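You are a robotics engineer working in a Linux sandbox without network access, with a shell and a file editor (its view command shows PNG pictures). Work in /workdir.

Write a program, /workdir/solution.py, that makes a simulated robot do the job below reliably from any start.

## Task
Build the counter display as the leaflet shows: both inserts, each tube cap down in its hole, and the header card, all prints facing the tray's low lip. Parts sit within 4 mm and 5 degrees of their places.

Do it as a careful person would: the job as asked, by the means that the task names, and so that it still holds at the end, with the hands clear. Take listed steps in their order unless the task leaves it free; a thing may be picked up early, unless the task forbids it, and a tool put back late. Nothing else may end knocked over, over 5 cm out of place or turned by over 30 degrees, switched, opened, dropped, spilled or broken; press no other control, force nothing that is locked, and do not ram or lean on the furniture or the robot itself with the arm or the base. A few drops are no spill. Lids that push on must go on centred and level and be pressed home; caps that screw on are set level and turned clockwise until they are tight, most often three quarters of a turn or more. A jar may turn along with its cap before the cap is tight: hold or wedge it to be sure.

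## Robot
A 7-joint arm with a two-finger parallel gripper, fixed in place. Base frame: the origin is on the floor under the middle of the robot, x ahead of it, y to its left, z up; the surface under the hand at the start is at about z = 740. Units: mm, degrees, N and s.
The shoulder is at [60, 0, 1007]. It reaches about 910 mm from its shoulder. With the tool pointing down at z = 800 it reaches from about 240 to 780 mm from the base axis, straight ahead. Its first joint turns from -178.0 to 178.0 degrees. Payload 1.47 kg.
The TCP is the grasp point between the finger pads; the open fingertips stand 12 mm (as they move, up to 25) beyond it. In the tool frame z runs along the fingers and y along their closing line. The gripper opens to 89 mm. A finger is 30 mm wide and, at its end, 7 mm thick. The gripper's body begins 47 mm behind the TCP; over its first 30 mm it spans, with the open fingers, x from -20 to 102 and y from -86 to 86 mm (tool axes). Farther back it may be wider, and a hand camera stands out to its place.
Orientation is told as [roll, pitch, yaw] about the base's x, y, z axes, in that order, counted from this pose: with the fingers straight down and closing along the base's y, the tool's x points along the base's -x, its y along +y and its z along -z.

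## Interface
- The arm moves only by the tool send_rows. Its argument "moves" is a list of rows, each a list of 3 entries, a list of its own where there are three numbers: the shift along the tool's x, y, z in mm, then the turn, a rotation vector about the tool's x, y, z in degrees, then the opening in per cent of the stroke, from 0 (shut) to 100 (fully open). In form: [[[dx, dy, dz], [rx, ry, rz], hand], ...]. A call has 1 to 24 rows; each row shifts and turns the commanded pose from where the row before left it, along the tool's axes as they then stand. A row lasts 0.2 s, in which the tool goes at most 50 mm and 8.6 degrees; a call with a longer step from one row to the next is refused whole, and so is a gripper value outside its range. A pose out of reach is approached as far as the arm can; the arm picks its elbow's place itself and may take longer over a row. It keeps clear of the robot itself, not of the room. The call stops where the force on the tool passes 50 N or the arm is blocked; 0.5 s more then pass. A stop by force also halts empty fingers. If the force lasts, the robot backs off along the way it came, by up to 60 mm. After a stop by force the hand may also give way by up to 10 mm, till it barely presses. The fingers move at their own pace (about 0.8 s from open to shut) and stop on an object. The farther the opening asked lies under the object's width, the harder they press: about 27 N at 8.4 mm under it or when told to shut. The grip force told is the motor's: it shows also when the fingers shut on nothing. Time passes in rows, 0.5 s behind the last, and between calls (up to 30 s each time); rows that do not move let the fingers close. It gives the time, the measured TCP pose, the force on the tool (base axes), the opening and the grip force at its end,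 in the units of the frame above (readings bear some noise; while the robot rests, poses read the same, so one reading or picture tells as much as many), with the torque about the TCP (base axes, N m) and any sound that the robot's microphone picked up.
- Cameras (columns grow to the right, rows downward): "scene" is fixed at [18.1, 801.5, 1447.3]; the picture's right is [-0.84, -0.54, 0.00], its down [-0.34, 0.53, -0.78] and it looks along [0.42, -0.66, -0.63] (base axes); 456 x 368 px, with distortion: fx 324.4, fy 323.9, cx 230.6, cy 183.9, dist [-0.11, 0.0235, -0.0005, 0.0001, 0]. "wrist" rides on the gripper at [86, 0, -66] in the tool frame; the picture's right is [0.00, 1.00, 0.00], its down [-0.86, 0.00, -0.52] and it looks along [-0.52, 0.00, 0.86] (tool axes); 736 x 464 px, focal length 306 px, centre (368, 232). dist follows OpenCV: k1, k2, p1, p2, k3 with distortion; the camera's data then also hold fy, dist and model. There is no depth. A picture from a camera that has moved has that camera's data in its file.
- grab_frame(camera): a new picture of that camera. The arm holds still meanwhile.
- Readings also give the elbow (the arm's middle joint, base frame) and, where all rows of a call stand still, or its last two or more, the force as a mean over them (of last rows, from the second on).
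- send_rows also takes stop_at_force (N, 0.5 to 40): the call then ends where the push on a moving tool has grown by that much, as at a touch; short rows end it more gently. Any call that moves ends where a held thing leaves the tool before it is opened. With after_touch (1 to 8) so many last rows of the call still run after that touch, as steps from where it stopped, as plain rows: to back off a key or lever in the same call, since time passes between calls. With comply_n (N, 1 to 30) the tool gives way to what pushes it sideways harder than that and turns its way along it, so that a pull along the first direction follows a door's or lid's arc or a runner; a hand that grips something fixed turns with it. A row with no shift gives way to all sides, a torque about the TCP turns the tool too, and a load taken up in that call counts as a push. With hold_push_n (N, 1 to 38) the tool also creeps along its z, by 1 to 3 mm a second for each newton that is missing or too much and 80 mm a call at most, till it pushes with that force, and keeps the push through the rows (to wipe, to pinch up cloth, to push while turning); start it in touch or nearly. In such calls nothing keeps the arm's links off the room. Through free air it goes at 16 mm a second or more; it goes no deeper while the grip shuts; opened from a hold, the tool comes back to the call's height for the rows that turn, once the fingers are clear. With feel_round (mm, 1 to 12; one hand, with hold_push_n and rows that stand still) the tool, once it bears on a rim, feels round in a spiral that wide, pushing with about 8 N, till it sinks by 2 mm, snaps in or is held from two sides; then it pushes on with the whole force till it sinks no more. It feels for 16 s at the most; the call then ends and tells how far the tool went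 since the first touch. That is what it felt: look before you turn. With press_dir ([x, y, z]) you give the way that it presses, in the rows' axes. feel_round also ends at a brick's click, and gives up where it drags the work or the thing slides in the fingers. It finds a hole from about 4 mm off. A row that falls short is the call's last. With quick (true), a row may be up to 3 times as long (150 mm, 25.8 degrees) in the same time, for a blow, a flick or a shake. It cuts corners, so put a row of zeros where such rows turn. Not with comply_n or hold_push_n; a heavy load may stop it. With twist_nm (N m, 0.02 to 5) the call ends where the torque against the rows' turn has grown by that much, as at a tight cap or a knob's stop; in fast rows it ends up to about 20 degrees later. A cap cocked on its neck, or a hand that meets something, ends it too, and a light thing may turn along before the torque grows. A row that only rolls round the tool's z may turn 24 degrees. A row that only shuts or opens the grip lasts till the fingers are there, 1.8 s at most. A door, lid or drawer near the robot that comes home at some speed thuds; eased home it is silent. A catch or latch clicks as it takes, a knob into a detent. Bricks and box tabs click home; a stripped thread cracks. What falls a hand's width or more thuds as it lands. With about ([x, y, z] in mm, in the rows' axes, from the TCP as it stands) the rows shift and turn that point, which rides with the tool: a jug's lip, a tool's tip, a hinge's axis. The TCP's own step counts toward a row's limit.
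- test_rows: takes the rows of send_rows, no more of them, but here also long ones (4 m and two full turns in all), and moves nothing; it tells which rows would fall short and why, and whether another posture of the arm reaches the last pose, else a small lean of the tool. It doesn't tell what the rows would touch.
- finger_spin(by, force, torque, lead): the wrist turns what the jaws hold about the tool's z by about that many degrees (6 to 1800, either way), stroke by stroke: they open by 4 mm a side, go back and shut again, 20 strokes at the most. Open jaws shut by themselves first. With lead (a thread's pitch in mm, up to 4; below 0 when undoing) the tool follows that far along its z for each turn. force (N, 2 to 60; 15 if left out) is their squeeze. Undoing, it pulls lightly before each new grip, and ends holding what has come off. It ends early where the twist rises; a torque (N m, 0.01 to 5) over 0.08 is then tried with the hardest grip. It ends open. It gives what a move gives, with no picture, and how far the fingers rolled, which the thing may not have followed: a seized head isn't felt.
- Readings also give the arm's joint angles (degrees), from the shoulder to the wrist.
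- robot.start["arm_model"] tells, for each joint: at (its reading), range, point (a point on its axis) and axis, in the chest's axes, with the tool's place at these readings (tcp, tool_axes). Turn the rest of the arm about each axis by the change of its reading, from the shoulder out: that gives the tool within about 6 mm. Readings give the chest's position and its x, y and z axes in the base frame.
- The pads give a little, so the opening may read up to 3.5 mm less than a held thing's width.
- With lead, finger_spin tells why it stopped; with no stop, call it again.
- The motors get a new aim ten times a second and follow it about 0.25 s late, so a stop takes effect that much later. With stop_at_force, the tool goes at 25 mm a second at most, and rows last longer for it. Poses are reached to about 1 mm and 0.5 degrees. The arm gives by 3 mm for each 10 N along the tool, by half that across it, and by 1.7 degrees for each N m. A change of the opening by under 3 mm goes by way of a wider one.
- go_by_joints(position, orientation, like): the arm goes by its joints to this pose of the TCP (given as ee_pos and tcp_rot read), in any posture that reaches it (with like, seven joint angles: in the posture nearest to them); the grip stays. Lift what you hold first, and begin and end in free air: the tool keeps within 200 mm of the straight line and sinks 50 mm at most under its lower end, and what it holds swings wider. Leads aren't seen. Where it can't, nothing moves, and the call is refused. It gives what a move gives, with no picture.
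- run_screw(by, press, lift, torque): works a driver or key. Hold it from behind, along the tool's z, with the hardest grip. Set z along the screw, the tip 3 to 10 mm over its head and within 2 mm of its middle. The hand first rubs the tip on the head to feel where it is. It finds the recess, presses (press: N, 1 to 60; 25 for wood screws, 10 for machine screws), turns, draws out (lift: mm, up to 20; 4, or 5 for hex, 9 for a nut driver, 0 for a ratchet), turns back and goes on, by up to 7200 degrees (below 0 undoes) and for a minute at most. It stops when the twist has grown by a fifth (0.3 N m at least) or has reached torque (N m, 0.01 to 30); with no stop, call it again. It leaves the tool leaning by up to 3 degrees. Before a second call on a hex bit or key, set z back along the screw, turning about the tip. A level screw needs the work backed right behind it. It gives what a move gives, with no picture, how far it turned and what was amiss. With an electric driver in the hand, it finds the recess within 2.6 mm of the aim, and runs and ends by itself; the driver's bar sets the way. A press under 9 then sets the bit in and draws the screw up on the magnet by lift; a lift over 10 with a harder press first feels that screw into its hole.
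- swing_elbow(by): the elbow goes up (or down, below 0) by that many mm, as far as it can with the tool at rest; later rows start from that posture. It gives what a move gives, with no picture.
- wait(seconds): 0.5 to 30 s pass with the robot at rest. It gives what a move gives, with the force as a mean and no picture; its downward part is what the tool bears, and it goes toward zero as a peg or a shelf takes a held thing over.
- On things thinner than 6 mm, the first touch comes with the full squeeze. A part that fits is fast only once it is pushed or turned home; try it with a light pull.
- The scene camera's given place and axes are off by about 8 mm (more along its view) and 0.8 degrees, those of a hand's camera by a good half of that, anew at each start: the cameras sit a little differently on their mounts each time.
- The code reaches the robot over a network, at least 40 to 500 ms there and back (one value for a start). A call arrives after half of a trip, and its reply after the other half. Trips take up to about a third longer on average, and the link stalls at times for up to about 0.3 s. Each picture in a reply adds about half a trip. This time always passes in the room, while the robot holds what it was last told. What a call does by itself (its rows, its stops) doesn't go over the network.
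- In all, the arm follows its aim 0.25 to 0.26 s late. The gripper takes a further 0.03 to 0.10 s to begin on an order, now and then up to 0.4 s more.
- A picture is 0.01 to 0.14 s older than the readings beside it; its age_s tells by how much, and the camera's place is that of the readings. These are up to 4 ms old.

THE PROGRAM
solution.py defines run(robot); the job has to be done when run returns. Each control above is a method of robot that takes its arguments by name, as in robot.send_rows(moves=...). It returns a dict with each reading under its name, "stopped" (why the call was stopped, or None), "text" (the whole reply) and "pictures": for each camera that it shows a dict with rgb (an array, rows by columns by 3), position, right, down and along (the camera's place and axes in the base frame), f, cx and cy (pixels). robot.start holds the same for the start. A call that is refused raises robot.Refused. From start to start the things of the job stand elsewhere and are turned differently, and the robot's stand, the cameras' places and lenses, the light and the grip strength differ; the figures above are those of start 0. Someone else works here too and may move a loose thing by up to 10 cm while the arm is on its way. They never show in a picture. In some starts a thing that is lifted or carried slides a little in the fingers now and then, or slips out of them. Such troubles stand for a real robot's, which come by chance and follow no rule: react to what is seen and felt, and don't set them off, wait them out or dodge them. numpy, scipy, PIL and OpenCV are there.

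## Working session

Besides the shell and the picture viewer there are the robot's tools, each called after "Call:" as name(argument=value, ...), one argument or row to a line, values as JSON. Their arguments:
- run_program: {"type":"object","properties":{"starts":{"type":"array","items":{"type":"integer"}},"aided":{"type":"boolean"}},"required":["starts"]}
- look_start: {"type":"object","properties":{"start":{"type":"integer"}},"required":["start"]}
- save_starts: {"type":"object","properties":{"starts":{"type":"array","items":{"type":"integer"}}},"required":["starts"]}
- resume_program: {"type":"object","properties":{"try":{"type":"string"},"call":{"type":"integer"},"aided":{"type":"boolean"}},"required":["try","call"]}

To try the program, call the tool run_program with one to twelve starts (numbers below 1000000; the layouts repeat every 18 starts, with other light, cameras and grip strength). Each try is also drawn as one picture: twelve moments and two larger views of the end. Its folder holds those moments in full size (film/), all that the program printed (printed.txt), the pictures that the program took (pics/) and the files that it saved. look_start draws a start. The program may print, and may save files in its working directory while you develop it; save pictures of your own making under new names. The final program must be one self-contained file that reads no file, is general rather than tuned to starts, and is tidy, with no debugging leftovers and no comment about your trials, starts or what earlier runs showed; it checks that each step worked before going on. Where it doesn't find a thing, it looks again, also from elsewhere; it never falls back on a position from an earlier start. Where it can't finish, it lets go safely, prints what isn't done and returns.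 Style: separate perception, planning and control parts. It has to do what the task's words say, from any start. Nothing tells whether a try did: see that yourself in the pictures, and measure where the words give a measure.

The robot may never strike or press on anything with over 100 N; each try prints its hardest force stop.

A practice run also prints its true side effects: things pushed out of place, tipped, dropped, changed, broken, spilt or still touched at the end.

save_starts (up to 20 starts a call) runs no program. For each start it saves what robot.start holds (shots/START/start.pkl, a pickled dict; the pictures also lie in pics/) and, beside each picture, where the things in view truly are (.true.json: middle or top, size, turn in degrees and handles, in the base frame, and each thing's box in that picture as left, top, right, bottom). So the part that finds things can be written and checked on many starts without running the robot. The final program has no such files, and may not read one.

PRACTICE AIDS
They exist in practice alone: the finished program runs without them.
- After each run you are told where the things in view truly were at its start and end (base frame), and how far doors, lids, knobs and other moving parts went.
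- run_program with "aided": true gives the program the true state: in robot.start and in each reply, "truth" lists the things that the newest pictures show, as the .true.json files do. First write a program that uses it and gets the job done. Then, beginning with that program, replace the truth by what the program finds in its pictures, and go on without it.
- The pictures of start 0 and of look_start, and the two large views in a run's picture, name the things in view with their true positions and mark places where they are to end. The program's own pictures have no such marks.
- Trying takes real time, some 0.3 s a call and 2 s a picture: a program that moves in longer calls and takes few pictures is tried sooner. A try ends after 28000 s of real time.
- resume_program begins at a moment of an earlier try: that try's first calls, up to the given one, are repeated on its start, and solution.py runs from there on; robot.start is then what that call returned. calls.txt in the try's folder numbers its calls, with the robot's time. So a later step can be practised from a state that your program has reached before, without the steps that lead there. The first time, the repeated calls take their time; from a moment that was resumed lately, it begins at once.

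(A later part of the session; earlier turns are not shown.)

```bash
cd /workdir && sed -n 1,330p dev/src/e_plan.py
```

```text
# ======================================================================================
# Planning
# ======================================================================================

FINGERS_DOWN = np.diag([1.0, -1, -1, 1])
CAMERA_AT, CAMERA_SLANT = np.array([86.0, 0, -66]), 31.0
FINGER_HALF_WIDTH, STROKE = 15.0, 89.0
TRAVEL_MARGIN, TABLE_MARGIN, DRAG = 16.0, 24.0, 50.0


def hand(at, yaw, tilt=0.0):
    """A tool pose with the camera on the side of the azimuth yaw; tilt swings the fingers away from that side."""
    return frame(at, yaw, tilt) @ FINGERS_DOWN


def fingertip(width):
    """How far the fingertips stand beyond the TCP at an opening."""
    return np.sqrt(55 ** 2 - (width / 2 - 8.84) ** 2) - 30.04


def hand_balls(width):
    """Balls (x, y, z, radius) in the tool's axes that cover the hand."""
    tip, pad = fingertip(width), width / 2
    finger = [*[(x, pad + y, tip - z, 0) for x in both(FINGER_HALF_WIDTH) for y in (0, 7) for z in (0, 11)],
              *[(x, pad + 3.5, tip - z, 3.5) for x in (-8, 0, 8) for z in (3.5, 11)],
              *[(x, pad + 6.5, tip - z, 7) for x in both(9) for z in (22, 33)],
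              *[(x, pad + 12, tip - 45, 12) for x in both(8)], (0, pad + 25, tip - 63, 20), (0, pad / 2 + 36, -77, 23),
              (0, 18, -102, 40), (-49, 15, -100, 18), (-49, 15, -128, 18)]
    body = [(0, 0, -135, 45), (95, 0, -76, 30), (60, 0, -88, 27), (55, 0, -125, 27),
            (0, 0, -175, 48), (0, 0, -215, 52), (0, 0, -250, 55)]
    return np.r_[finger, np.multiply(finger, (1, -1, 1, 1)), body]


def part_balls(thing):
    """Balls (x, y, z, radius) in a part's axes that mark out its surface."""
    if thing.is_tube:
        heights = np.linspace(CAP_RADIUS, TUBE_LENGTH - 2, 8)
        return np.r_[[(side * (x - r), 0, z, r + 0.5) for x, r, z in zip(*tube_section(heights), heights) for side in (-1, 1)],
                     np.c_[circle(CAP_RADIUS, (0, 0, 0), 6), np.zeros(6)]]
    low, high = thing.shape.corners.min(0), thing.shape.corners.max(0)
    points = lattice(*[np.linspace(a, b, int((b - a) / 18) + 2) if b - a > 5 else [0] for a, b in zip(low, high)])
    return np.c_[points, np.full(len(points), CARD_THICKNESS / 2 * (thing.kind == "card"))]


def gaps(points, boxes):
    """The distance from each point to the nearest box; below zero inside one."""
    into, half = boxes
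    flat = points.reshape(-1, 3)
    low, high = flat.min(0), flat.max(0)
    near = np.linalg.norm(np.maximum(np.abs(placed(into, (low + high)[None] / 2)[:, 0]) - half, 0), axis=1)
    near = near < np.linalg.norm(high - low) / 2 + 130
    beyond = np.abs(placed(into[near], flat)) - half[near, None]
    distance = np.linalg.norm(np.maximum(beyond, 0), axis=-1) + np.minimum(beyond.max(-1), 0)
    return distance.min(0, initial=130).reshape(points.shape[:-1])


class Kinematics:
    """The arm's joints, with the elbow up and the third joint at zero wherever a posture is chosen."""

    POINTS = np.array([(0, 0, 0), (0, 0, 0), (0, 0, 293), (52.5, 0, 293), (-25, 0, 635.5), (-25, 0, 635.5),
                       (-101, 0, 732.5)])
    TOOL = frame((-101, 0, 882.3), yaw=180)
    LOW = np.array([-165, -108, -1, 30, -150, 12, -166])
    HIGH = np.array([165, 110, 1, 168, 150, 165, 166])
    SWEEP = np.array([10, 10, 6, 8, 5, 5, 2.5])

    def __init__(self, shoulder):
        self.shoulder = np.asarray(shoulder, float)

    def forward(self, joints):
        """The tool poses, and points along the forearm, for rows of joint angles."""
        joints = np.radians(np.atleast_2d(joints))
        chain, places = frame(self.shoulder), []
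        for index, point in enumerate(self.POINTS):
            places.append(np.broadcast_to(placed(chain, point[None]), (len(joints), 1, 3)))
            a, b = (0, 1) if index % 2 == 0 else (2, 0)
            turn = np.tile(np.eye(4), (len(joints), 1, 1))
            turn[:, a, a] = turn[:, b, b] = np.cos(joints[:, index])
            turn[:, b, a] = np.sin(joints[:, index])
            turn[:, a, b] = -turn[:, b, a]
            turn[:, :3, 3] = point - turn[:, :3, :3] @ point
            chain = chain @ turn
        return chain @ self.TOOL, places[3] + np.linspace(0.4, 1, 4)[:, None] * (places[5] - places[3])

    def posture(self, pose, like=None):
        """Joint angles that reach a pose, nearest to some others; None where there are none."""
        last = np.radians(np.arange(-168, 169, 1.5))
        cos, sin = np.cos(last)[:, None], np.sin(last)[:, None]
        along = pose[:3, 2]
        offset, hinge = sin * pose[:3, 1] - cos * pose[:3, 0], -sin * pose[:3, 0] - cos * pose[:3, 1]
        wrist = pose[:3, 3] - 246.8 * along + 76 * offset - self.shoulder
        upper, fore = np.hypot(52.5, 293), np.hypot(77.5, 342.5)
        upper_slant, fore_slant = np.arctan2(52.5, 293), np.arctan2(77.5, 342.5)
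        stretch = ((wrist ** 2).sum(1) - upper ** 2 - fore ** 2) / (2 * upper * fore)
        bend = np.arccos(np.clip(stretch, -1, 1))
        base = np.arctan2(wrist[:, 1], wrist[:, 0])
        lift = (np.arctan2(np.hypot(wrist[:, 0], wrist[:, 1]), wrist[:, 2]) - upper_slant
                - np.arctan2(fore * np.sin(bend), upper + fore * np.cos(bend)))
        elbow = bend + upper_slant + fore_slant
        forearm = np.c_[np.sin(lift + elbow) * np.cos(base), np.sin(lift + elbow) * np.sin(base), np.cos(lift + elbow)]
        side = np.c_[-np.sin(base), np.cos(base), 0 * base]
        roll = np.arctan2(-(hinge * np.cross(side, forearm)).sum(1), (hinge * side).sum(1))
        pitch = np.arctan2(-(offset * forearm).sum(1), forearm @ along)
        angles = np.degrees(np.c_[base, lift, 0 * base, elbow, roll, pitch, last])
        skew = (forearm * hinge).sum(1)
        found = [angles[i] + skew[i] / (skew[i] - skew[i + 1]) * wrapped(angles[i + 1] - angles[i])
                 for i in np.nonzero((skew[:-1] < 0) != (skew[1:] < 0))[0]]
        found = [joints for joints in found if (joints >= self.LOW).all() and (joints <= self.HIGH).all()]
        like = np.array([0, 0, 0, 90, 0, 90, 0]) if like is None else like
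        return min(found, key=lambda joints: self.travel(joints, like), default=None)

    def travel(self, start, end):
        """About how far the hand sweeps between two postures."""
        return np.linalg.norm((np.asarray(start) - end) * self.SWEEP, axis=-1)

    def between(self, start, end, step):
        return np.linspace(start, end, int(self.travel(start, end) / step) + 2)

    def azimuth(self, point):
        return np.degrees(np.arctan2(*(point[:2] - self.shoulder[:2])[::-1]))

    def outward(self, point):
        return unit((point - self.shoulder) * (1, 1, 0))


class Space:
    """The free room for the arm with one opening and one load among some things."""

    def __init__(self, kinematics, table, things, width, load=None, hold=None):
        self.kinematics, self.table = kinematics, table
        base = frame(kinematics.shoulder * (1, 1, 0) + (0, 0, 900))
        into, half = solids(things)
        self.boxes = np.r_[into, [inverse(base)]], np.r_[half, [(70, 70, 170)]]
        self.balls = hand_balls(width)
        if load is not None:
            balls = part_balls(load)
            self.balls = np.r_[self.balls, np.c_[placed(hold, balls[:, :3]), balls[:, 3]]]

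    def clearance(self, joints, table_margin=0.0):
        """For rows of joint angles, the least distance to the things or to a level over the table."""
        poses, forearm = self.kinematics.forward(joints)
        points = np.concatenate([placed(poses, self.balls[:, :3]), forearm], axis=1)
        radii = np.r_[self.balls[:, 3], np.full(forearm.shape[1], 60)]
        return (np.minimum(gaps(points, self.boxes), points[..., 2] - self.table - table_margin) - radii).min(1)

    def route(self, start, goal):
        """Postures that lead freely and low from one to another, or None."""
        for margin, extra in ((TRAVEL_MARGIN, None), (TRAVEL_MARGIN, 0), (TRAVEL_MARGIN, 150), (TRAVEL_MARGIN / 2, 300)):
            path = self._shortest(np.array([start, goal] + ([] if extra is None else self._vias(start, goal, extra))), margin)
            if path is not None:
                return path
        return None

    def _vias(self, start, goal, extra):
        """Postures above and nearer than the direct way, and some more at random around it."""
        kinematics, chance = self.kinematics, np.random.default_rng(extra)
        swings = (0, 1, 0, 0, 0, 0, 0) * np.array([[4], [8], [13]]) if extra else []
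        vias = [start + share * (goal - start) - swing for share in (0, 0.5, 1) for swing in swings]
        offsets = [(share, back, 0, up) for share in (0, 0.33, 0.67, 1) for back in (0, 70, 160)
                   for up in (0, 25, 55, 95, 140, 200, 270)]
        offsets += list(chance.uniform((0, -120, -150, 0), (1, 220, 150, 220), (extra, 4)))
        for share, back, aside, up in offsets:
            joints = start + share * (goal - start)
            pose = kinematics.forward(joints)[0][0]
            out = kinematics.outward(pose[:3, 3])
            via = kinematics.posture(shifted(pose, np.cross((0, 0, 1), out) * aside - out * back + (0, 0, up)), joints)
            if via is not None:
                vias += [via] + [np.r_[via[:6], end[6]] for end in (start, goal) if abs(end[6] - via[6]) > 30]
        return vias

    def _shortest(self, nodes, margin):
        """The shortest free way from the first node to the second; the margin may taper toward both."""
        kinematics = self.kinematics
        ends = kinematics.forward(nodes[:2])[0][:, :3, 3]
        tight = self.clearance(nodes[:2], TABLE_MARGIN)

        def free(joints):
            away = np.linalg.norm(kinematics.forward(joints)[0][:, None, :3, 3] - ends, axis=-1)
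            return self.clearance(joints, TABLE_MARGIN) >= np.minimum(margin, (tight - 2 + 0.08 * away).min(1))

        nodes = nodes[np.r_[True, True, free(nodes)[2:]]]
        heights = kinematics.forward(nodes)[0][:, 2, 3]
        costs = kinematics.travel(nodes[:, None], nodes[None]) + 60 + 0.4 * np.abs(heights[:, None] - heights)
        checked = set()
        for _ in range(600):
            before = dijkstra(costs, indices=1, return_predecessors=True)[1]
            path = [0]
            while path[-1] > 1 or len(path) == 1:
                path.append(before[path[-1]])
            if path[-1] < 0:
                return None
            for a, b in zip(path, path[1:]):
                if (a, b) not in checked and not free(kinematics.between(nodes[a], nodes[b], 16)).all():
                    costs[a, b] = costs[b, a] = 0
                    break
                checked.add((a, b))
            else:
                return nodes[path]
        return None


@dataclass
class Grasp:
    """How the hand takes a part: by its "top", by its "flanks", or "anyhow".

    hold is the part's pose in the tool's axes; the pads align a thin part with them.
    first_hold is what it was before the part slid.
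    """
    pose: np.ndarray
    hold: np.ndarray
    width: float
    opening: float
    release: float
    cost: float
    style: str = "top"

    def __post_init__(self):
        self.first_hold = self.hold


@dataclass
class Station:
    """A tool pose at a part, and the pose before it from which a straight line leads there."""
    pose: np.ndarray
    way: np.ndarray
    before: np.ndarray
    cost: float


@dataclass
class Move:
    """The way of a part from where it rests, its origin, to a target."""
    thing: Thing
    origin: Thing
    grasp: Grasp
    pick: Station
    target: Thing
    put: Station

    @property
    def cost(self):
        return self.grasp.cost + self.pick.cost + self.put.cost


def top_grasp(thing, side, along, tilt, lean, depth, widths, cost):
    """A grasp over the top of an upright part, across its thickness.

    side: the azimuth of the camera in the part's axes; along: how far toward it the fingers are;
    tilt: within the part's plane; lean: out of it; widths: the part's, before taking, after letting go
    """
    pinch = frame((0, 0, thing.shape.corners[:, 2].max() - depth), side) @ frame((along, 0, 0))
    tool = hand((0, 0, 0), 0, tilt) @ frame((0, 0, -fingertip(widths[0])))
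    leaning = pinch @ frame(roll=lean) @ tool
    cost += 0.4 * abs(along) + 1.5 * abs(tilt) + 6 * abs(lean)
    return Grasp(thing.pose @ leaning, inverse(leaning if thing.kind in INSERT_HEIGHTS else pinch @ tool), *widths, cost)


def insert_grasps(insert, firm):
    """Grasps of an insert; the firm ones are upright, near the middle and shallow enough for the tray."""

    def widths(lean):
        width = INSERT_WIDTH + 0.22 * abs(lean)
        return width, width + 17, width + 13

    depth = 17 if insert.kind == "tall insert" else 11
    if firm:
        return [top_grasp(insert, side, along, 0, 0, depth, widths(0), 0) for side in (0, 180) for along in (0, 20, -20, 40, -40)]
    return [top_grasp(insert, side, along, tilt, lean, 15, widths(lean), 0) for side in (0, 180)
            for along in (0, 30, -30, 60, -60) for tilt in (0, 20, -20, 35, -35) for lean in (0, 6, -6, 12, -12, 18, -18)]


def card_grasps(card):
    """Grasps of the card; those from which the camera sees the near edge from top to bottom come first."""
    widths = (CARD_THICKNESS, 30, 22)
    grasps = [top_grasp(card, side, along, tilt, lean, 22, widths, 0) for side in (0, 180) for along in (25, 45, 65, 0, -30, -60)
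              for tilt in (0, 15, -15, 30, -30, 45, -45) for lean in (0, 3, -3, 6, -6, 9, -9)]
    for grasp in grasps:
        grasp.cost += 60 * (abs(placed(inverse(grasp.hold), CAMERA_AT[None])[0, 0]) < CARD_WIDTH / 2 + 12)
    return grasps


def crimp_grasps(tube, best_side):
    return [top_grasp(tube, side, 0, tilt, 0, 16, (5, 30, 22), 80 * (side != best_side))
            for side in (0, 180) for tilt in (0, 12, -12)]


def flank_grasp(tube, table, side, tilt, along, lean, cost):
    """A grasp of a lying tube by its flanks, with the fingers' lowest corner just over the table.

    side: 0 puts the camera over the crimp; along: how far from the tube's middle toward the crimp;
    tilt: over the tube's axis; lean: across it
    """
    axis = tube.pose[:3, 2]
    level = frame((*tube.middle[:2], table + 1.5), np.degrees(np.arctan2(axis[1], axis[0])))
    width = 2 * tube_section(TUBE_LENGTH / 2 + along)[0]
    opening = width + (12 if lean else 16)
    heel = np.copysign(FINGER_HALF_WIDTH, tilt)
    reach = FINGER_HALF_WIDTH * (1 if side == 0 else -1) - heel
    pose = (level @ frame((along, 0, 0), side)
            @ frame((-reach * np.cos(np.radians(tilt)), 0, (opening / 2 + 7) * np.sin(np.radians(abs(lean)))), roll=lean)
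            @ hand((0, 0, 0), 0, tilt) @ frame((-heel, 0, -fingertip(width))))
    return Grasp(pose, inverse(pose) @ tube.pose, width, opening, opening + 4, cost, "flanks")


def raising_grasps(tube, table):
    """Grasps from which a lying tube can be stood on its cap: the hand leans over the crimp."""
    return [flank_grasp(tube, table, 0, tilt, along, 0, 1.5 * (27 - tilt) + along)
            for tilt in (27, 21, 15, 9) for along in (2, 12)]


def shifting_grasps(tube, table, leans=(0, 10, -10)):
    """Grasps with which a lying tube can be laid elsewhere; they lean only where the tube is round."""
    return [flank_grasp(tube, table, side, tilt, along, lean, abs(tilt) + abs(along - 2) + 8 * abs(lean))
            for side in (0, 180) for tilt in (0, 15, -15, 30, -30, -45) for along in (2, -15, -30)
            for lean in leans if along == -30 or not lean]


def loose_grasps(tube):
    """Grasps across the axis of a tube that rests askew; upright ones, where the tube is round, come first."""
    grasps = []
    for yaw, slant in [(0, 0), *itertools.product(range(0, 360, 30), (15, 30, 45))]:
        approach = -frame(yaw=yaw, pitch=slant)[:3, 2]
        for side, height, depth in itertools.product((1, -1), (12, 25, 45, 70, 88), (10, 6)):
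            across = side * unit(np.cross(approach, tube.pose[:3, 2]))
            width, widest = (2 * np.linalg.norm(tube_section(height + np.array(both(span))).T * (across @ tube.pose[:3, :2]),
                                                axis=1).max() for span in (10, 25))
            pose = frame(placed(tube.pose, np.array([[0, 0, height]]))[0] + (depth - fingertip(width)) * approach)
            pose[:3, :3] = np.c_[np.cross(across, approach), across, approach]
            hold = inverse(pose) @ tube.pose
            if placed(hold, tube.shape.corners)[:, 2].min() > -40:
```

```bash
cd /workdir && sed -n 331,600p dev/src/e_plan.py; cat dev/src/f_control.py
```

```text
                cost = slant + 0.6 * abs(height - 25) + 5 * (10 - depth)
                grasps.append(Grasp(pose, hold, width, widest + 12, widest + 20, cost, "anyhow"))
    return grasps


class Planner:
    """Chooses grasps, places to set things down, and places to look from."""

    def __init__(self, kinematics, eye, things):
        self.kinematics, self.eye, self.things = kinematics, eye, things
        self.ground = None

    def mark_ground(self):
        """Takes the area among the things, as they stand now, as the part of the table that may be used."""
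        feet = np.vstack([placed(thing.pose, thing.shape.corners) for thing in self.things])
        self.ground = cv2.convexHull(feet[feet[:, 2] < self.eye.table + 60, :2].astype(np.float32))

    def space(self, width, load=None, hold=None, without=()):
        things = [thing for thing in self.things if thing not in without and thing.rest != "held"]
        return Space(self.kinematics, self.eye.table, things, width, load, hold)

    def outer_end(self, pose):
        """0 where a pose's x axis points away from the robot, else 180."""
        return 0 if pose[:3, 0] @ self.kinematics.outward(pose[:3, 3]) > 0 else 180

    def next_move(self, thing, goals):
        """The first move on a thing's way to one of its goals, or None where there is no way."""
        if thing.kind == "card":
            return self._move(thing, thing, card_grasps(thing), goals)
        if not thing.is_tube:
            def direct(insert):
                return self._move(thing, insert, insert_grasps(insert, True), goals)

            return (direct(thing) or self._move(thing, thing, insert_grasps(thing, False), self.spots(thing), direct)
                    or self._move(thing, thing, insert_grasps(thing, False), goals))
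        if thing.rest == "askew":
            grasps = crimp_grasps(thing, self.outer_end(thing.pose)) if thing.pose[2, 2] > 0.85 else loose_grasps(thing)
            return self._move(thing, thing, grasps, self.spots(thing))
        side = self.outer_end(goals[0][1].pose)

        def plant(tube):
            return self._move(thing, tube, crimp_grasps(tube, side), goals)

        def stand(tube):
            return self._move(thing, tube, raising_grasps(tube, self.eye.table), self.spots(thing, tube, True), plant)

        if thing.rest != "lying":
            return plant(thing) or self._move(thing, thing, crimp_grasps(thing, side), self.spots(thing, thing, True), plant)
        return stand(thing) or self._move(thing, thing, shifting_grasps(thing, self.eye.table), self.spots(thing), stand)

    def clearing_move(self, tube, display):
        """The move that lays a tube elsewhere if the parts of the display would leave no room to take it."""
        later = Planner(self.kinematics, self.eye, self.things + display)
        later.ground, table = self.ground, self.eye.table

        def stand(lying):
            return later._move(tube, lying, raising_grasps(lying, table), later.spots(tube, lying, True), enough=1)

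        if tube.rest != "lying" or any(later.pick_station(tube, tube, grasp, spare=3)
                                       for grasp in raising_grasps(tube, table) + shifting_grasps(tube, table, [0])):
            return None
        return self._move(tube, tube, shifting_grasps(tube, table), later.spots(tube), stand)

    def redirected(self, move, targets):
        """A move, whose thing is in the hand, with the first of some targets that can be reached; or None."""
        for _, target in targets:
            put = self.put_station(move.thing, target, move.grasp)
            if put is not None:
                return replace(move, target=target, put=put)
        return None

    def resting_places(self, move):
        """Where a held thing can be let go other than in the display, the best first."""
        if move.thing.kind != "card":
            if move.thing.is_tube and move.target.rest in ("upright", "built"):
                yield from self.spots(move.thing, standing=True)
            yield from self.spots(move.thing, move.origin)
        yield 0, move.origin

    def _move(self, real, thing, grasps, targets, onward=None, enough=4):
        """The best of the first few moves that bring a thing to a target from which it can go on."""
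        picks = ((grasp, self.pick_station(real, thing, grasp)) for grasp in sorted(grasps, key=lambda grasp: grasp.cost))
        picks = (pick for pick in picks if pick[1] is not None)
        picks = list(itertools.islice(picks, 4 if onward or thing.rest == "lying" else None))
        moves = []
        for extra, target in targets if picks else ():
            own = [Move(real, thing.at(thing.pose), grasp, pick, target, put) for grasp, pick in picks
                   if (put := self.put_station(real, target, grasp)) is not None]
            after = onward(target) if own and onward else None
            if own and (onward is None or after is not None):
                for move in own:
                    move.put.cost += extra + 0.03 * self.kinematics.travel(move.pick.before, move.put.before)
                    move.put.cost += after.cost if after else 0
                moves.append(min(own, key=lambda move: move.cost))
            if len(moves) >= enough:
                break
        return min(moves, key=lambda move: move.cost, default=None)

    def pick_station(self, real, thing, grasp, spare=0.0):
        rise = 34 if thing.kind == "card" else 45 if grasp.style == "top" else 70
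        way = -rise * grasp.pose[:3, 2] if grasp.style == "anyhow" else rise * UP
        return self.station(grasp.pose, [way], self.space(grasp.opening + 2 * spare, without=[real]))

    def put_station(self, real, target, grasp):
        pose = target.pose @ inverse(grasp.first_hold if target.rest in ("lying", "askew") else grasp.hold)
        if target.rest != "built":
            away = [-55 * pose[:3, 2] + (0, 0, 20)] if grasp.style == "flanks" and target.rest == "upright" else []
            return self.station(pose, [(0, 0, 45)] + away, self.space(max(grasp.opening, grasp.release), without=[real]))
        space = self.space(grasp.release, without=[real])
        if target.kind == "low insert":
            return self.parting(real, pose, grasp) and self.station(raised(pose, 36), [(0, 0, 30)], space)
        rise = {"card": 66, "tall insert": 52}.get(target.kind, HOLE_DEPTH + 22)
        return self.station(pose, [(0, 0, rise)], space, least=0.5)

    def parting(self, insert, pose, grasp):
        """The station at which the low insert is let go, for the tool pose that would put it in its place; or None.

        No finger fits between the inserts. The rear one stays over the tall insert, and the low one is
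        tipped forward, as far as the arm can reach, to bring its front edge down to the tray's lip.
        """
        tray = next(thing for thing in self.things if thing.kind == "tray")
        edge = tray.pose @ frame((0, INSERT_PLACES[insert.kind] + INSERT_WIDTH / 2, TRAY_FLOOR))
        tips = lattice(both(FINGER_HALF_WIDTH), both(grasp.width / 2), [fingertip(grasp.width)])
        gripped, space = placed(inverse(grasp.hold), tips)[:, 2].min(), self.space(grasp.release, without=[insert])
        lifts = (frame((0, 0, INSERT_HEIGHTS["tall insert"] + 1 - gripped * np.cos(np.radians(tip))), roll=tip)
                 for tip in (16, 12, 8, 4, 0))
        stations = (self.station(edge @ lift @ inverse(edge) @ pose, [(0, 0, 42)], space, least=0.5) for lift in lifts)
        return next(filter(None, stations), None)

    def touch_station(self, point, yaw, opening, onward=(), without=()):
        """The station at which upright fingers touch a point, and can go on from there along some ways; or None."""
        pose = hand(point + fingertip(opening) * UP, yaw)
        station = self.station(raised(pose, 3), [40 * UP, *onward], self.space(opening, without=without))
        return station and replace(station, pose=pose)

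    def dragging(self, tube):
        """The station from which shut fingers, pressed on a tube, drag it along its way into the open; or None."""
        balls = part_balls(tube)
        outline, boxes = placed(tube.pose, balls[:, :3]), solids([thing for thing in self.things if thing is not tube])
        drags = []
        for way in circle(DRAG, (0, 0, 0), 16):
            room = (gaps(outline + np.linspace(0, 1, 6)[:, None, None] * way, boxes) - balls[:, 3]).min(1)
            inside = cv2.pointPolygonTest(self.ground, tuple((tube.middle + way)[:2]), True)
            if room.min() > min(room[0], 0) - 2 and inside > 0:
                drags.append((min(room[-1], 25) + 0.2 * min(inside, 60) + 0.1 * abs(way @ tube.pose[:3, 2]), way))
        along = np.degrees(np.arctan2(tube.pose[1, 2], tube.pose[0, 2]))
        stations = (self.touch_station(placed(tube.pose, np.array([[0, 0, height]]))[0] + tube_section(height)[1] * UP,
                                       along + turn, 0, [way], [tube])
                    for _, way in sorted(drags, key=lambda drag: -drag[0]) for height in (35, 12, 65) for turn in (0, 180, 90, -90))
        return next(filter(None, stations), None)

    def station(self, pose, ways, space, least=1.0):
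        """The station at a pose if straight lines from it along all the ways are free; the first is the way in."""
        joints = self.kinematics.posture(pose)
        ends = [] if joints is None else [self.kinematics.posture(shifted(pose, way), joints) for way in ways]
        if not ends or any(end is None or self.kinematics.travel(joints, end) > 450 for end in ends):
            return None
        clearance = space.clearance(np.vstack([np.linspace(joints, end, 5) for end in ends]))
        if clearance.min() < least or clearance[4] < 5:
            return None
        stretched, wound = 50 - min(joints[3], ends[0][3]), abs(joints[6]) - 140
        cost = 3 * max(0, 10 - clearance[1:].min()) + 2 * max(0, stretched) + max(0, wound)
        return Station(pose, np.array(ways[-1], float), ends[0], cost)

    def spots(self, real, thing=None, standing=False):
        """Free places on the table for a thing, each with its cost, the best first."""
        thing = thing or real
        low, high = self.ground.min(0)[0], self.ground.max(0)[0]
        places = lattice(np.arange(low[0], high[0], 25), np.arange(low[1], high[1], 25), [self.eye.table])
        reach = np.linalg.norm((places - self.kinematics.shoulder)[:, :2], axis=1)
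        inside = np.array([cv2.pointPolygonTest(self.ground, tuple(place[:2]), True) for place in places])
        usable = (reach > 320) & (reach < 690) & (inside > 25)
        places, reach, inside = places[usable], reach[usable], inside[usable]
        rest = thing.rest if thing.is_tube and not standing else "upright"
        lowest = placed(thing.pose, thing.shape.corners)[:, 2].min() - 4 if rest == "askew" else self.eye.table
        lie = frame(yaw=heading(thing.pose)) if rest == "upright" else shifted(thing.pose, -np.r_[thing.middle[:2], lowest])
        boxes = solids([other for other in self.things if other is not real and other.rest != "held"])
        outline = part_balls(thing)[::2]
        spots = []
        for yaw in range(-180, 180, 30):
            turned = frame(yaw=yaw) @ lie
            room = (gaps(places[:, None] + placed(turned, outline[:, :3]), boxes) - outline[:, 3]).min(1)
            cost = (0.12 * np.linalg.norm((places - thing.middle)[:, :2], axis=1) + 0.5 * np.maximum(0, 90 - room)
                    + 0.5 * np.maximum(0, 90 - inside) + 0.3 * np.maximum(0, reach - 600) + 0.05 * abs(yaw) * (not standing))
            spots += [(price, shifted(turned, place)) for price, place in zip(cost[room > 18], places[room > 18])]
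        for price, pose in sorted(spots, key=lambda spot: spot[0])[:900]:
            yield price, thing.at(pose, rest)

    def looking(self, camera, yaw, tilt):
        """The tool pose that puts the camera at a point."""
        pose = hand((0, 0, 0), yaw, tilt)
        return shifted(pose, camera - pose[:3, :3] @ CAMERA_AT)

    def survey_poses(self, turn=0.0):
        """Tool poses, above everything on the table, from which the camera sees all of it."""
        stops = ((45, 350, 0, -31), (42, 520, 0, -40), (10, 500, 0, -40), (-22, 480, 0, -40), (-25, 350, 0, -31),
                 (-10, 230, -80, -31), (10, 370, 0, -31))
        poses = []
        for azimuth, reach, yaw, tilt in stops:
            camera = frame(self.kinematics.shoulder * (1, 1, 0), azimuth + turn) @ (reach, 0, self.eye.table + 435, 1)
            poses.append(self.looking(camera[:3], azimuth + turn + yaw, tilt))
        return poses

    def vantage(self, space, point, distances, yaws, tilts):
        """The first free posture in which the camera has a point ahead, above the fingers in its picture."""
        return self.first_free(space, (self.looking(point - distance * hand((0, 0, 0), yaw, tilt + CAMERA_SLANT - 8)[:3, 2],
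                                                    yaw, tilt)
                                       for distance, tilt, yaw in itertools.product(distances, tilts, yaws)))

    def first_free(self, space, poses):
        """The posture for the first of some tool poses that is in easy reach and well clear of everything; or None."""
        for joints in map(self.kinematics.posture, poses):
            if joints is not None and joints[3] > 40 and space.clearance(joints, TABLE_MARGIN)[0] > TRAVEL_MARGIN + 8:
                return joints
        return None


@dataclass
class Place:
    """Where a part belongs: its pose in the axes of the part that bears it, and how far it sinks into that one."""
    kind: str
    base: Thing
    offset: np.ndarray
    depth: float
    part: Thing = None
    done: bool = False

    @property
    def pose(self):
        return self.base.pose @ self.offset

    def goals(self):
        turns = (0, 180) if self.kind in INSERT_HEIGHTS else (0,)
        return [(0, Thing(self.kind, self.pose @ frame(yaw=turn), "built")) for turn in turns]


def display_places(planner, tray, inserts):
    """The places in the leaflet's order. A row is filled from its inner end, so the camera sees the free holes."""
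    places = [Place(kind, tray, frame((0, INSERT_PLACES[kind], TRAY_FLOOR)), TRAY_RIM - TRAY_FLOOR) for kind in INSERT_HEIGHTS]
    for kind, colours in TUBE_ROWS.items():
        row = [Place(colour + " tube", inserts[kind], frame((x, 0, INSERT_HEIGHTS[kind] - HOLE_DEPTH)), HOLE_DEPTH)
               for colour, x in zip(colours, HOLE_XS)]
        places += row if planner.outer_end(tray.pose) == 0 else row[::-1]
    return places + [Place("card", tray, frame((0, SLOT_MIDDLE, TRAY_FLOOR)), TRAY_RIM - TRAY_FLOOR)]


def finished_display(planner, tray):
    """The inserts and the tubes as they will stand in the tray."""
    inserts = {kind: Thing(kind, tray.pose @ frame((0, y, TRAY_FLOOR))) for kind, y in INSERT_PLACES.items()}
    return [Thing(place.kind, place.pose, "built") for place in display_places(planner, tray, inserts)[:-1]]


# ======================================================================================
# Control
# ======================================================================================

TOOL_AT_ZERO = np.diag([-1.0, 1, -1, 1])
ROW_SHIFT, ROW_TURN, ROWS_PER_CALL = 42.0, 7.5, 24
TOUCH = 4.0


class Trouble(Exception):
    """A step did not go as planned."""


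class Bump(Trouble):
    """The arm was stopped on a way that was taken to be free."""


class Unfinished(Exception):
    """The job can't go on."""


class Arm:
    """Moves the tool and the fingers, and checks that they get there."""

    def __init__(self, robot):
        self.robot, self.reading = robot, robot.start
        self.aim, self.opening = self.pose, min(self.width, STROKE)

    @property
    def pose(self):
        roll, pitch, yaw = self.reading["tcp_rot"]
        return frame(self.reading["ee_pos"], yaw, pitch, roll) @ TOOL_AT_ZERO

    @property
    def joints(self):
        return np.array(self.reading["joint angles"], float)

    @property
    def width(self):
        return self.reading["width"]

    def rest(self):
        """Lets the arm come to rest, and gives the mean upward force on the tool."""
        self.reading = self.robot.wait(seconds=0.5)
        return self.reading["wrist_force"][2]

    def picture(self):
        self.rest()
        return self.robot.grab_frame(camera="wrist")["pictures"]["wrist"]

    def grip(self, opening):
        opening = float(np.clip(opening, 0, STROKE))
        if abs(opening - self.opening) > 0.5:
            self.opening = opening
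            self._send([self.aim])

    def glide(self, goal):
        """Goes straight to a pose through free air."""
        if not self._send(self._line(goal, ROW_SHIFT / 2)):
            raise Bump("the arm was stopped")

    def probe(self, goal, step=5.0, force=TOUCH):
        """Goes straight and slowly to a pose, or till the tool touches something. Gives the distance left."""
        self._send(self._line(goal, step), stop_at_force=force)
        return apart(self.pose, goal)[0] if self.reading["stopped"] or apart(self.pose, goal)[0] > 5 else 0.0

    def drag(self, way):
        """Goes along a level way while the fingers press lightly on what is under them."""
        self._send(self._line(shifted(self.aim, way), 6), hold_push_n=TOUCH)
        self.aim = self.pose

    def follow(self, kinematics, route):
        """Leads the tool along the way that it takes when the joints go evenly from posture to posture."""
        poses = []
        for start, end in zip(route, route[1:]):
            marks = kinematics.forward(np.linspace(start, end, 13))[0]
            pace = max(max(shift / ROW_SHIFT, turn / ROW_TURN) for shift, turn in map(apart, marks, marks[1:]))
            count = int(12 * pace) + 1
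            shares = np.r_[0.3, np.arange(1, count), count - 0.3, count] / count
            poses += list(kinematics.forward(start + shares[:, None] * (end - start))[0])
        if not self._send([*self._line(poses[0], ROW_SHIFT), *poses[1:]]):
            raise Bump("the arm was stopped")
        self.settle(poses[-1], route[-1])

    def settle(self, goal, like=None):
        """Goes by the joints, which is more exact than by rows, to a pose that is near or in wide free air."""
        angles = Rotation.from_matrix((goal @ TOOL_AT_ZERO)[:3, :3]).as_euler("xyz", degrees=True)
        try:
            self.reading = self.robot.go_by_joints(position=goal[:3, 3].tolist(), orientation=angles.tolist(),
                                                   like=(self.joints if like is None else like).tolist())
        except self.robot.Refused:
            self.glide(goal)
            return
        self.aim = self.pose if self.reading["stopped"] else goal
        if self.reading["stopped"]:
            raise Bump("the arm was stopped")

    def pinpoint(self, goal, mark, within):
        """Settles at a pose till a mark that rides with the tool is within some distances, along its x and y, of its place.

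        Gives the mean upward force there.
        """
        riding, correction = inverse(goal) @ mark, np.zeros(3)
        for _ in range(6):
            self.settle(shifted(goal, correction))
            force = self.rest()
            error = (mark - self.pose @ riding)[:3, 3]
            if (np.abs(error @ mark[:3, :2]) < within).all():
                break
            correction += 0.6 * error
        return force

    def _line(self, goal, step):
        twist = twist_between(self.aim, goal)
        count = int(max(np.linalg.norm(twist[:3]) / step, np.linalg.norm(twist[3:]) / ROW_TURN)) + 1
        return [self.aim @ twisted(twist * share / count) for share in range(1, count + 1)]

    def _send(self, poses, **options):
        """Sends the rows that lead through some poses. Tells whether the tool got to the last."""
        for first in range(0, len(poses), ROWS_PER_CALL):
            part = [self.aim, *poses[first:first + ROWS_PER_CALL]]
            rows = [[step[:3].tolist(), step[3:].tolist(), 100 * self.opening / STROKE]
                    for step in map(twist_between, part, part[1:])]
            self.reading = self.robot.send_rows(moves=rows, **options)
            distance, angle = apart(self.pose, part[-1])
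            if self.reading["stopped"] or distance > 8 or angle > 3:
                self.aim = self.pose
                return False
            self.aim = part[-1]
        return True
```

```bash
cd /workdir && cat dev/src/g_scout.py
```

```text
SURVEY_HEIGHT = 360.0
SEARCH_TURNS = (0, 10, -10, 5)
PLENTY = 70


class Scout:
    """Leads the arm about, looks, and keeps track of where the things are."""

    def __init__(self, robot):
        self.arm = Arm(robot)
        self.eye = Eye(robot.start["pictures"]["wrist"], self.arm.pose)
        self.kinematics = Kinematics(np.add(robot.start["chest position"], robot.start["arm_model"]["point"][0]))
        self.things, self.overview = [], []
        self.planner = Planner(self.kinematics, self.eye, self.things)
        self.move = None
        self.missed, self.lost = set(), collections.Counter()
        self.turns = collections.defaultdict(lambda: itertools.cycle(SEARCH_TURNS))

    def the(self, kind):
        return next(thing for thing in self.things if thing.kind == kind)

    def others(self, thing):
        return [other for other in self.things if other is not thing]

    def display(self):
        """The tray and the parts that are in it."""
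        return [self.the("tray"), *[thing for thing in self.things if thing.rest == "built"]]

    # ---------------------------------------------------------------- getting about

    def space(self):
        if self.move is None:
            return self.planner.space(self.arm.opening)
        return self.planner.space(self.arm.width, self.move.thing, self.move.grasp.hold)

    def travel(self, joints):
        route = self.space().route(self.arm.joints, joints)
        if route is None:
            raise Trouble("there is no free way for the arm")
        self.arm.follow(self.kinematics, route)

    def rise(self):
        height = self.eye.table + SURVEY_HEIGHT - self.arm.pose[2, 3]
        if height > 0:
            self.arm.glide(raised(self.arm.aim, height))

    # ---------------------------------------------------------------- looking

    def look(self):
        """Takes a picture, and notes the things that it shows to be gone from their places."""
        view = View(self.arm.picture(), self.arm.pose, self.eye)
        if self.move is not None:
            self.move.thing.pose = self.arm.pose @ self.move.grasp.hold
        if self.planner.ground is not None:
            self.missed |= {thing for thing in self.things if thing.kind in PARTS and thing not in self.lost
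                            and self.eye.misses(view, thing, self.others(thing))}
        return view

    def look_at(self, point, distances, yaws, tilts):
        """A view of a point from the first free one of some sides, counted from straight outward; or None."""
        joints = self.planner.vantage(self.space(), point, distances, self.kinematics.azimuth(point) + np.array(yaws), tilts)
        if joints is None:
            return None
        self.travel(joints)
        return self.look()

    def look_around(self, point, turn=0):
        """Wide views of a point: from above, from both sides and from the robot."""
        views = (self.look_at(point, (350, 400, 300, 460), np.add(yaws, turn), tilts)
                 for yaws, tilts in (((0, 30, -30), (-23, -10, -35)), ((80, 55, 110), (5, -8, -55)),
                                     ((-80, -55, -110), (5, -8, -55)), ((0, 30, -30), (-55, -45))))
        return [view for view in views if view is not None]

    def survey(self, turn):
        """Views of the whole table from high above it."""
        views = []
        for pose in self.planner.survey_poses(turn):
            if self.planner.ground is None:
                self.arm.settle(pose, self.kinematics.posture(pose))
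            elif (joints := self.planner.first_free(self.space(), [raised(pose, up) for up in (0, 40, 80)])) is not None:
                self.travel(joints)
            else:
                continue
            views.append(self.look())
        return views

    # ---------------------------------------------------------------- the first measurements

    def take_stock(self):
        """Finds all parts, if need be from other angles."""
        self.rise()
        for turn in SEARCH_TURNS:
            self.overview = self.survey(turn)
            self.things[:] = stock_of(self.eye, self.overview)
            lacking = PARTS - collections.Counter(thing.kind for thing in self.things)
            if not lacking:
                self.planner.mark_ground()
                return True
        raise Unfinished("could not find the " + ", the ".join(lacking))

    def touch_table(self):
        """Measures the height of the table with the fingertips."""
        arm = self.arm
        arm.grip(40)
        peg = Thing("pink tube", frame((*self.the("tray").middle[:2], self.eye.table)))
        for _, spot in self.planner.spots(peg, standing=True):
            station = self.planner.touch_station(spot.pose[:3, 3], self.kinematics.azimuth(spot.middle), arm.opening)
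            if station is not None:
                self.travel(station.before)
                if arm.probe(raised(station.pose, 12)) or not arm.probe(raised(station.pose, -15), step=2.5, force=3):
                    raise self.blocked(spot)
                change = arm.pose[2, 3] - station.pose[2, 3]
                self.eye.table += change
                for thing in self.things:
                    thing.pose = raised(thing.pose, change)
                arm.glide(raised(station.pose, 50))
                return True
        raise Unfinished("there is no free spot on the table")

    def blocked(self, spot):
        """Keeps clear, from now on, of a spot where the table was not felt."""
        self.things.append(Thing("obstacle", frame((*spot.middle[:2], self.eye.table))))
        return Bump("the table was not where it was expected")

    def calibrate(self):
        """Fits the camera's mount, the tray and the parts to the overview and to close views from all sides."""
        self.find_missed()
        tray, card, views = self.the("tray"), self.the("card"), list(self.overview)
        for yaws, tilts in (((0, 30, -30), (0, -15)), ((90, 70, 50), (-10, -25, 5)), ((-90, -70, -50), (-10, -25, 5)),
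                            ((-145, 145, -125, 125), (-10, 5, 20))):
            views.append(self.look_at(tray.middle, (250, 290, 330, 380), yaws, tilts))
        views = masked([view for view in views if view], [thing for thing in self.things if thing.kind in ("leaflet", "card")])
        self.eye.calibrate(views, [thing for thing in self.things if thing.kind in PARTS and thing not in {card, *self.missed}],
                           self.things)
        self.find_in(self.overview, card, area_around(card.middle, 20))
        return tray not in self.missed

    # ---------------------------------------------------------------- keeping track

    def refit(self, view, thing, freedom, shifts=((0, 0),)):
        """Corrects a resting thing's pose by the best fit from some shifted starts. Tells whether the view bears it out."""
        starts = [(x, y, 0, 0, 0, 0) for x, y in shifts]
        fit = (self.eye.steady_fit if freedom is NESTED else self.eye.best_fit)(view, thing, freedom, starts, self.others(thing))
        if fit.share > thing.shape.sure:
            thing.pose = fit.thing.pose
            self.missed.discard(thing)
        return fit.share > thing.shape.sure

    def expect(self, view, thing):
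        """Corrects the pose of a loose thing. An insert's holes look alike.

        One view is not enough for a thing that is off the table; that has been measured from several sides.
        """
        if thing.rest == "askew" or (thing.is_tube and thing.rest == "upright" and thing.pose[2, 3] > self.eye.table + 8):
            return
        shifts = [(x * HOLE_PITCH, 0) for x in (0, 1, -1)] if thing.kind in INSERT_HEIGHTS else [(0, 0)]
        if not self.refit(view, thing, resting_freedom(thing), shifts):
            self.missed.add(thing)
            raise Trouble(f"the {thing.kind} is not where it was")

    def track_display(self, view, shifts=((0, 0),)):
        """Corrects the display by a view: as a whole, then the tray and the inserts each a little.

        Tells whether the view shows it.
        """
        tray, *built = parts = self.display()
        whole = replace(tray, riders=tuple(part.at(inverse(tray.pose) @ part.pose) for part in built))
        fit = self.eye.steady_fit(view, whole, ON_TABLE, [(x, y, 0, 0, 0, 0) for x, y in shifts],
                                  [thing for thing in self.things if thing not in parts])
        if fit.share < tray.shape.sure and (fit.share < SUPPORTED or fit.count < PLENTY):
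            return False
        for part in parts:
            part.pose = fit.thing.pose @ inverse(whole.pose) @ part.pose
        for part in parts:
            if part is tray or part.kind in INSERT_HEIGHTS:
                self.refit(view, part, NESTED)
        self.missed.discard(tray)
        return True

    def expect_display(self, view):
        if not self.track_display(view):
            self.missed.add(self.the("tray"))
            raise Trouble("the display is not where it was")

    def find(self, thing):
        """Looks for a thing that is not where it was: around that place from several sides, then everywhere."""
        point, turn = np.r_[thing.middle[:2], self.eye.table + 30], next(self.turns[thing])
        views = self.look_around(point, 3 * turn)
        if thing.kind == "tray" and len(self.display()) > 1:
            around = list(itertools.product(range(-100, 101, 20), repeat=2))
            return any(self.track_display(view, around) for view in views)
        if np.linalg.norm(self.the("tray").middle - point) < 200 and thing.kind != "tray":
            any(map(self.track_display, views))
        return (self.find_in(views, thing, area_around(point, 190))
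                or self.find_in(self.survey(turn), thing, WORK_AREA))

    def find_in(self, views, thing, area):
        """Tells whether some views show a thing in an area, and if so notes how it rests there.

        A tube whose print can't be seen counts as askew: it has to be laid out in the open first.
        """
        for found in sightings(self.eye, views, thing.kind, area, self.others(thing), thing.shape.rests):
            thing.pose, thing.rest = found.pose, found.rest
            if thing.kind == "card":
                self.the("block").pose = block_of(thing).pose
            elif thing.is_tube and thing.rest != "askew" and print_side(views, thing, self.others(thing)) <= 0:
                thing.rest = thing.rest if self.find_print(thing) else "askew"
            return True
        return False

    def find_print(self, tube):
        """Looks at a tube's faces, which are alike from its end, till one tells where the print is."""
        along = heading(tube.pose) - self.kinematics.azimuth(tube.middle)
        for yaw in sorted(wrapped(along + np.array([90, -90, 60, -60, 120, -120])), key=abs):
            view = self.look_at(tube.middle, (220, 280, 340), [yaw], (20, 35, 10) if tube.rest == "upright" else (-23, -10))
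            if view is not None and self.refit(view, tube, ON_TABLE) and (side := print_side([view], tube, self.others(tube))):
                tube.pose = tube.pose @ frame(yaw=180 * (side < 0))
                return True
        return False

    def find_missed(self):
        """Seeks the missed things; those that don't turn up are lost till they are needed."""
        while self.missed:
            thing = min(self.missed, key=self.things.index)
            if self.find(thing):
                del self.lost[thing]
            else:
                self.lost[thing] += 1
            self.missed.discard(thing)
```

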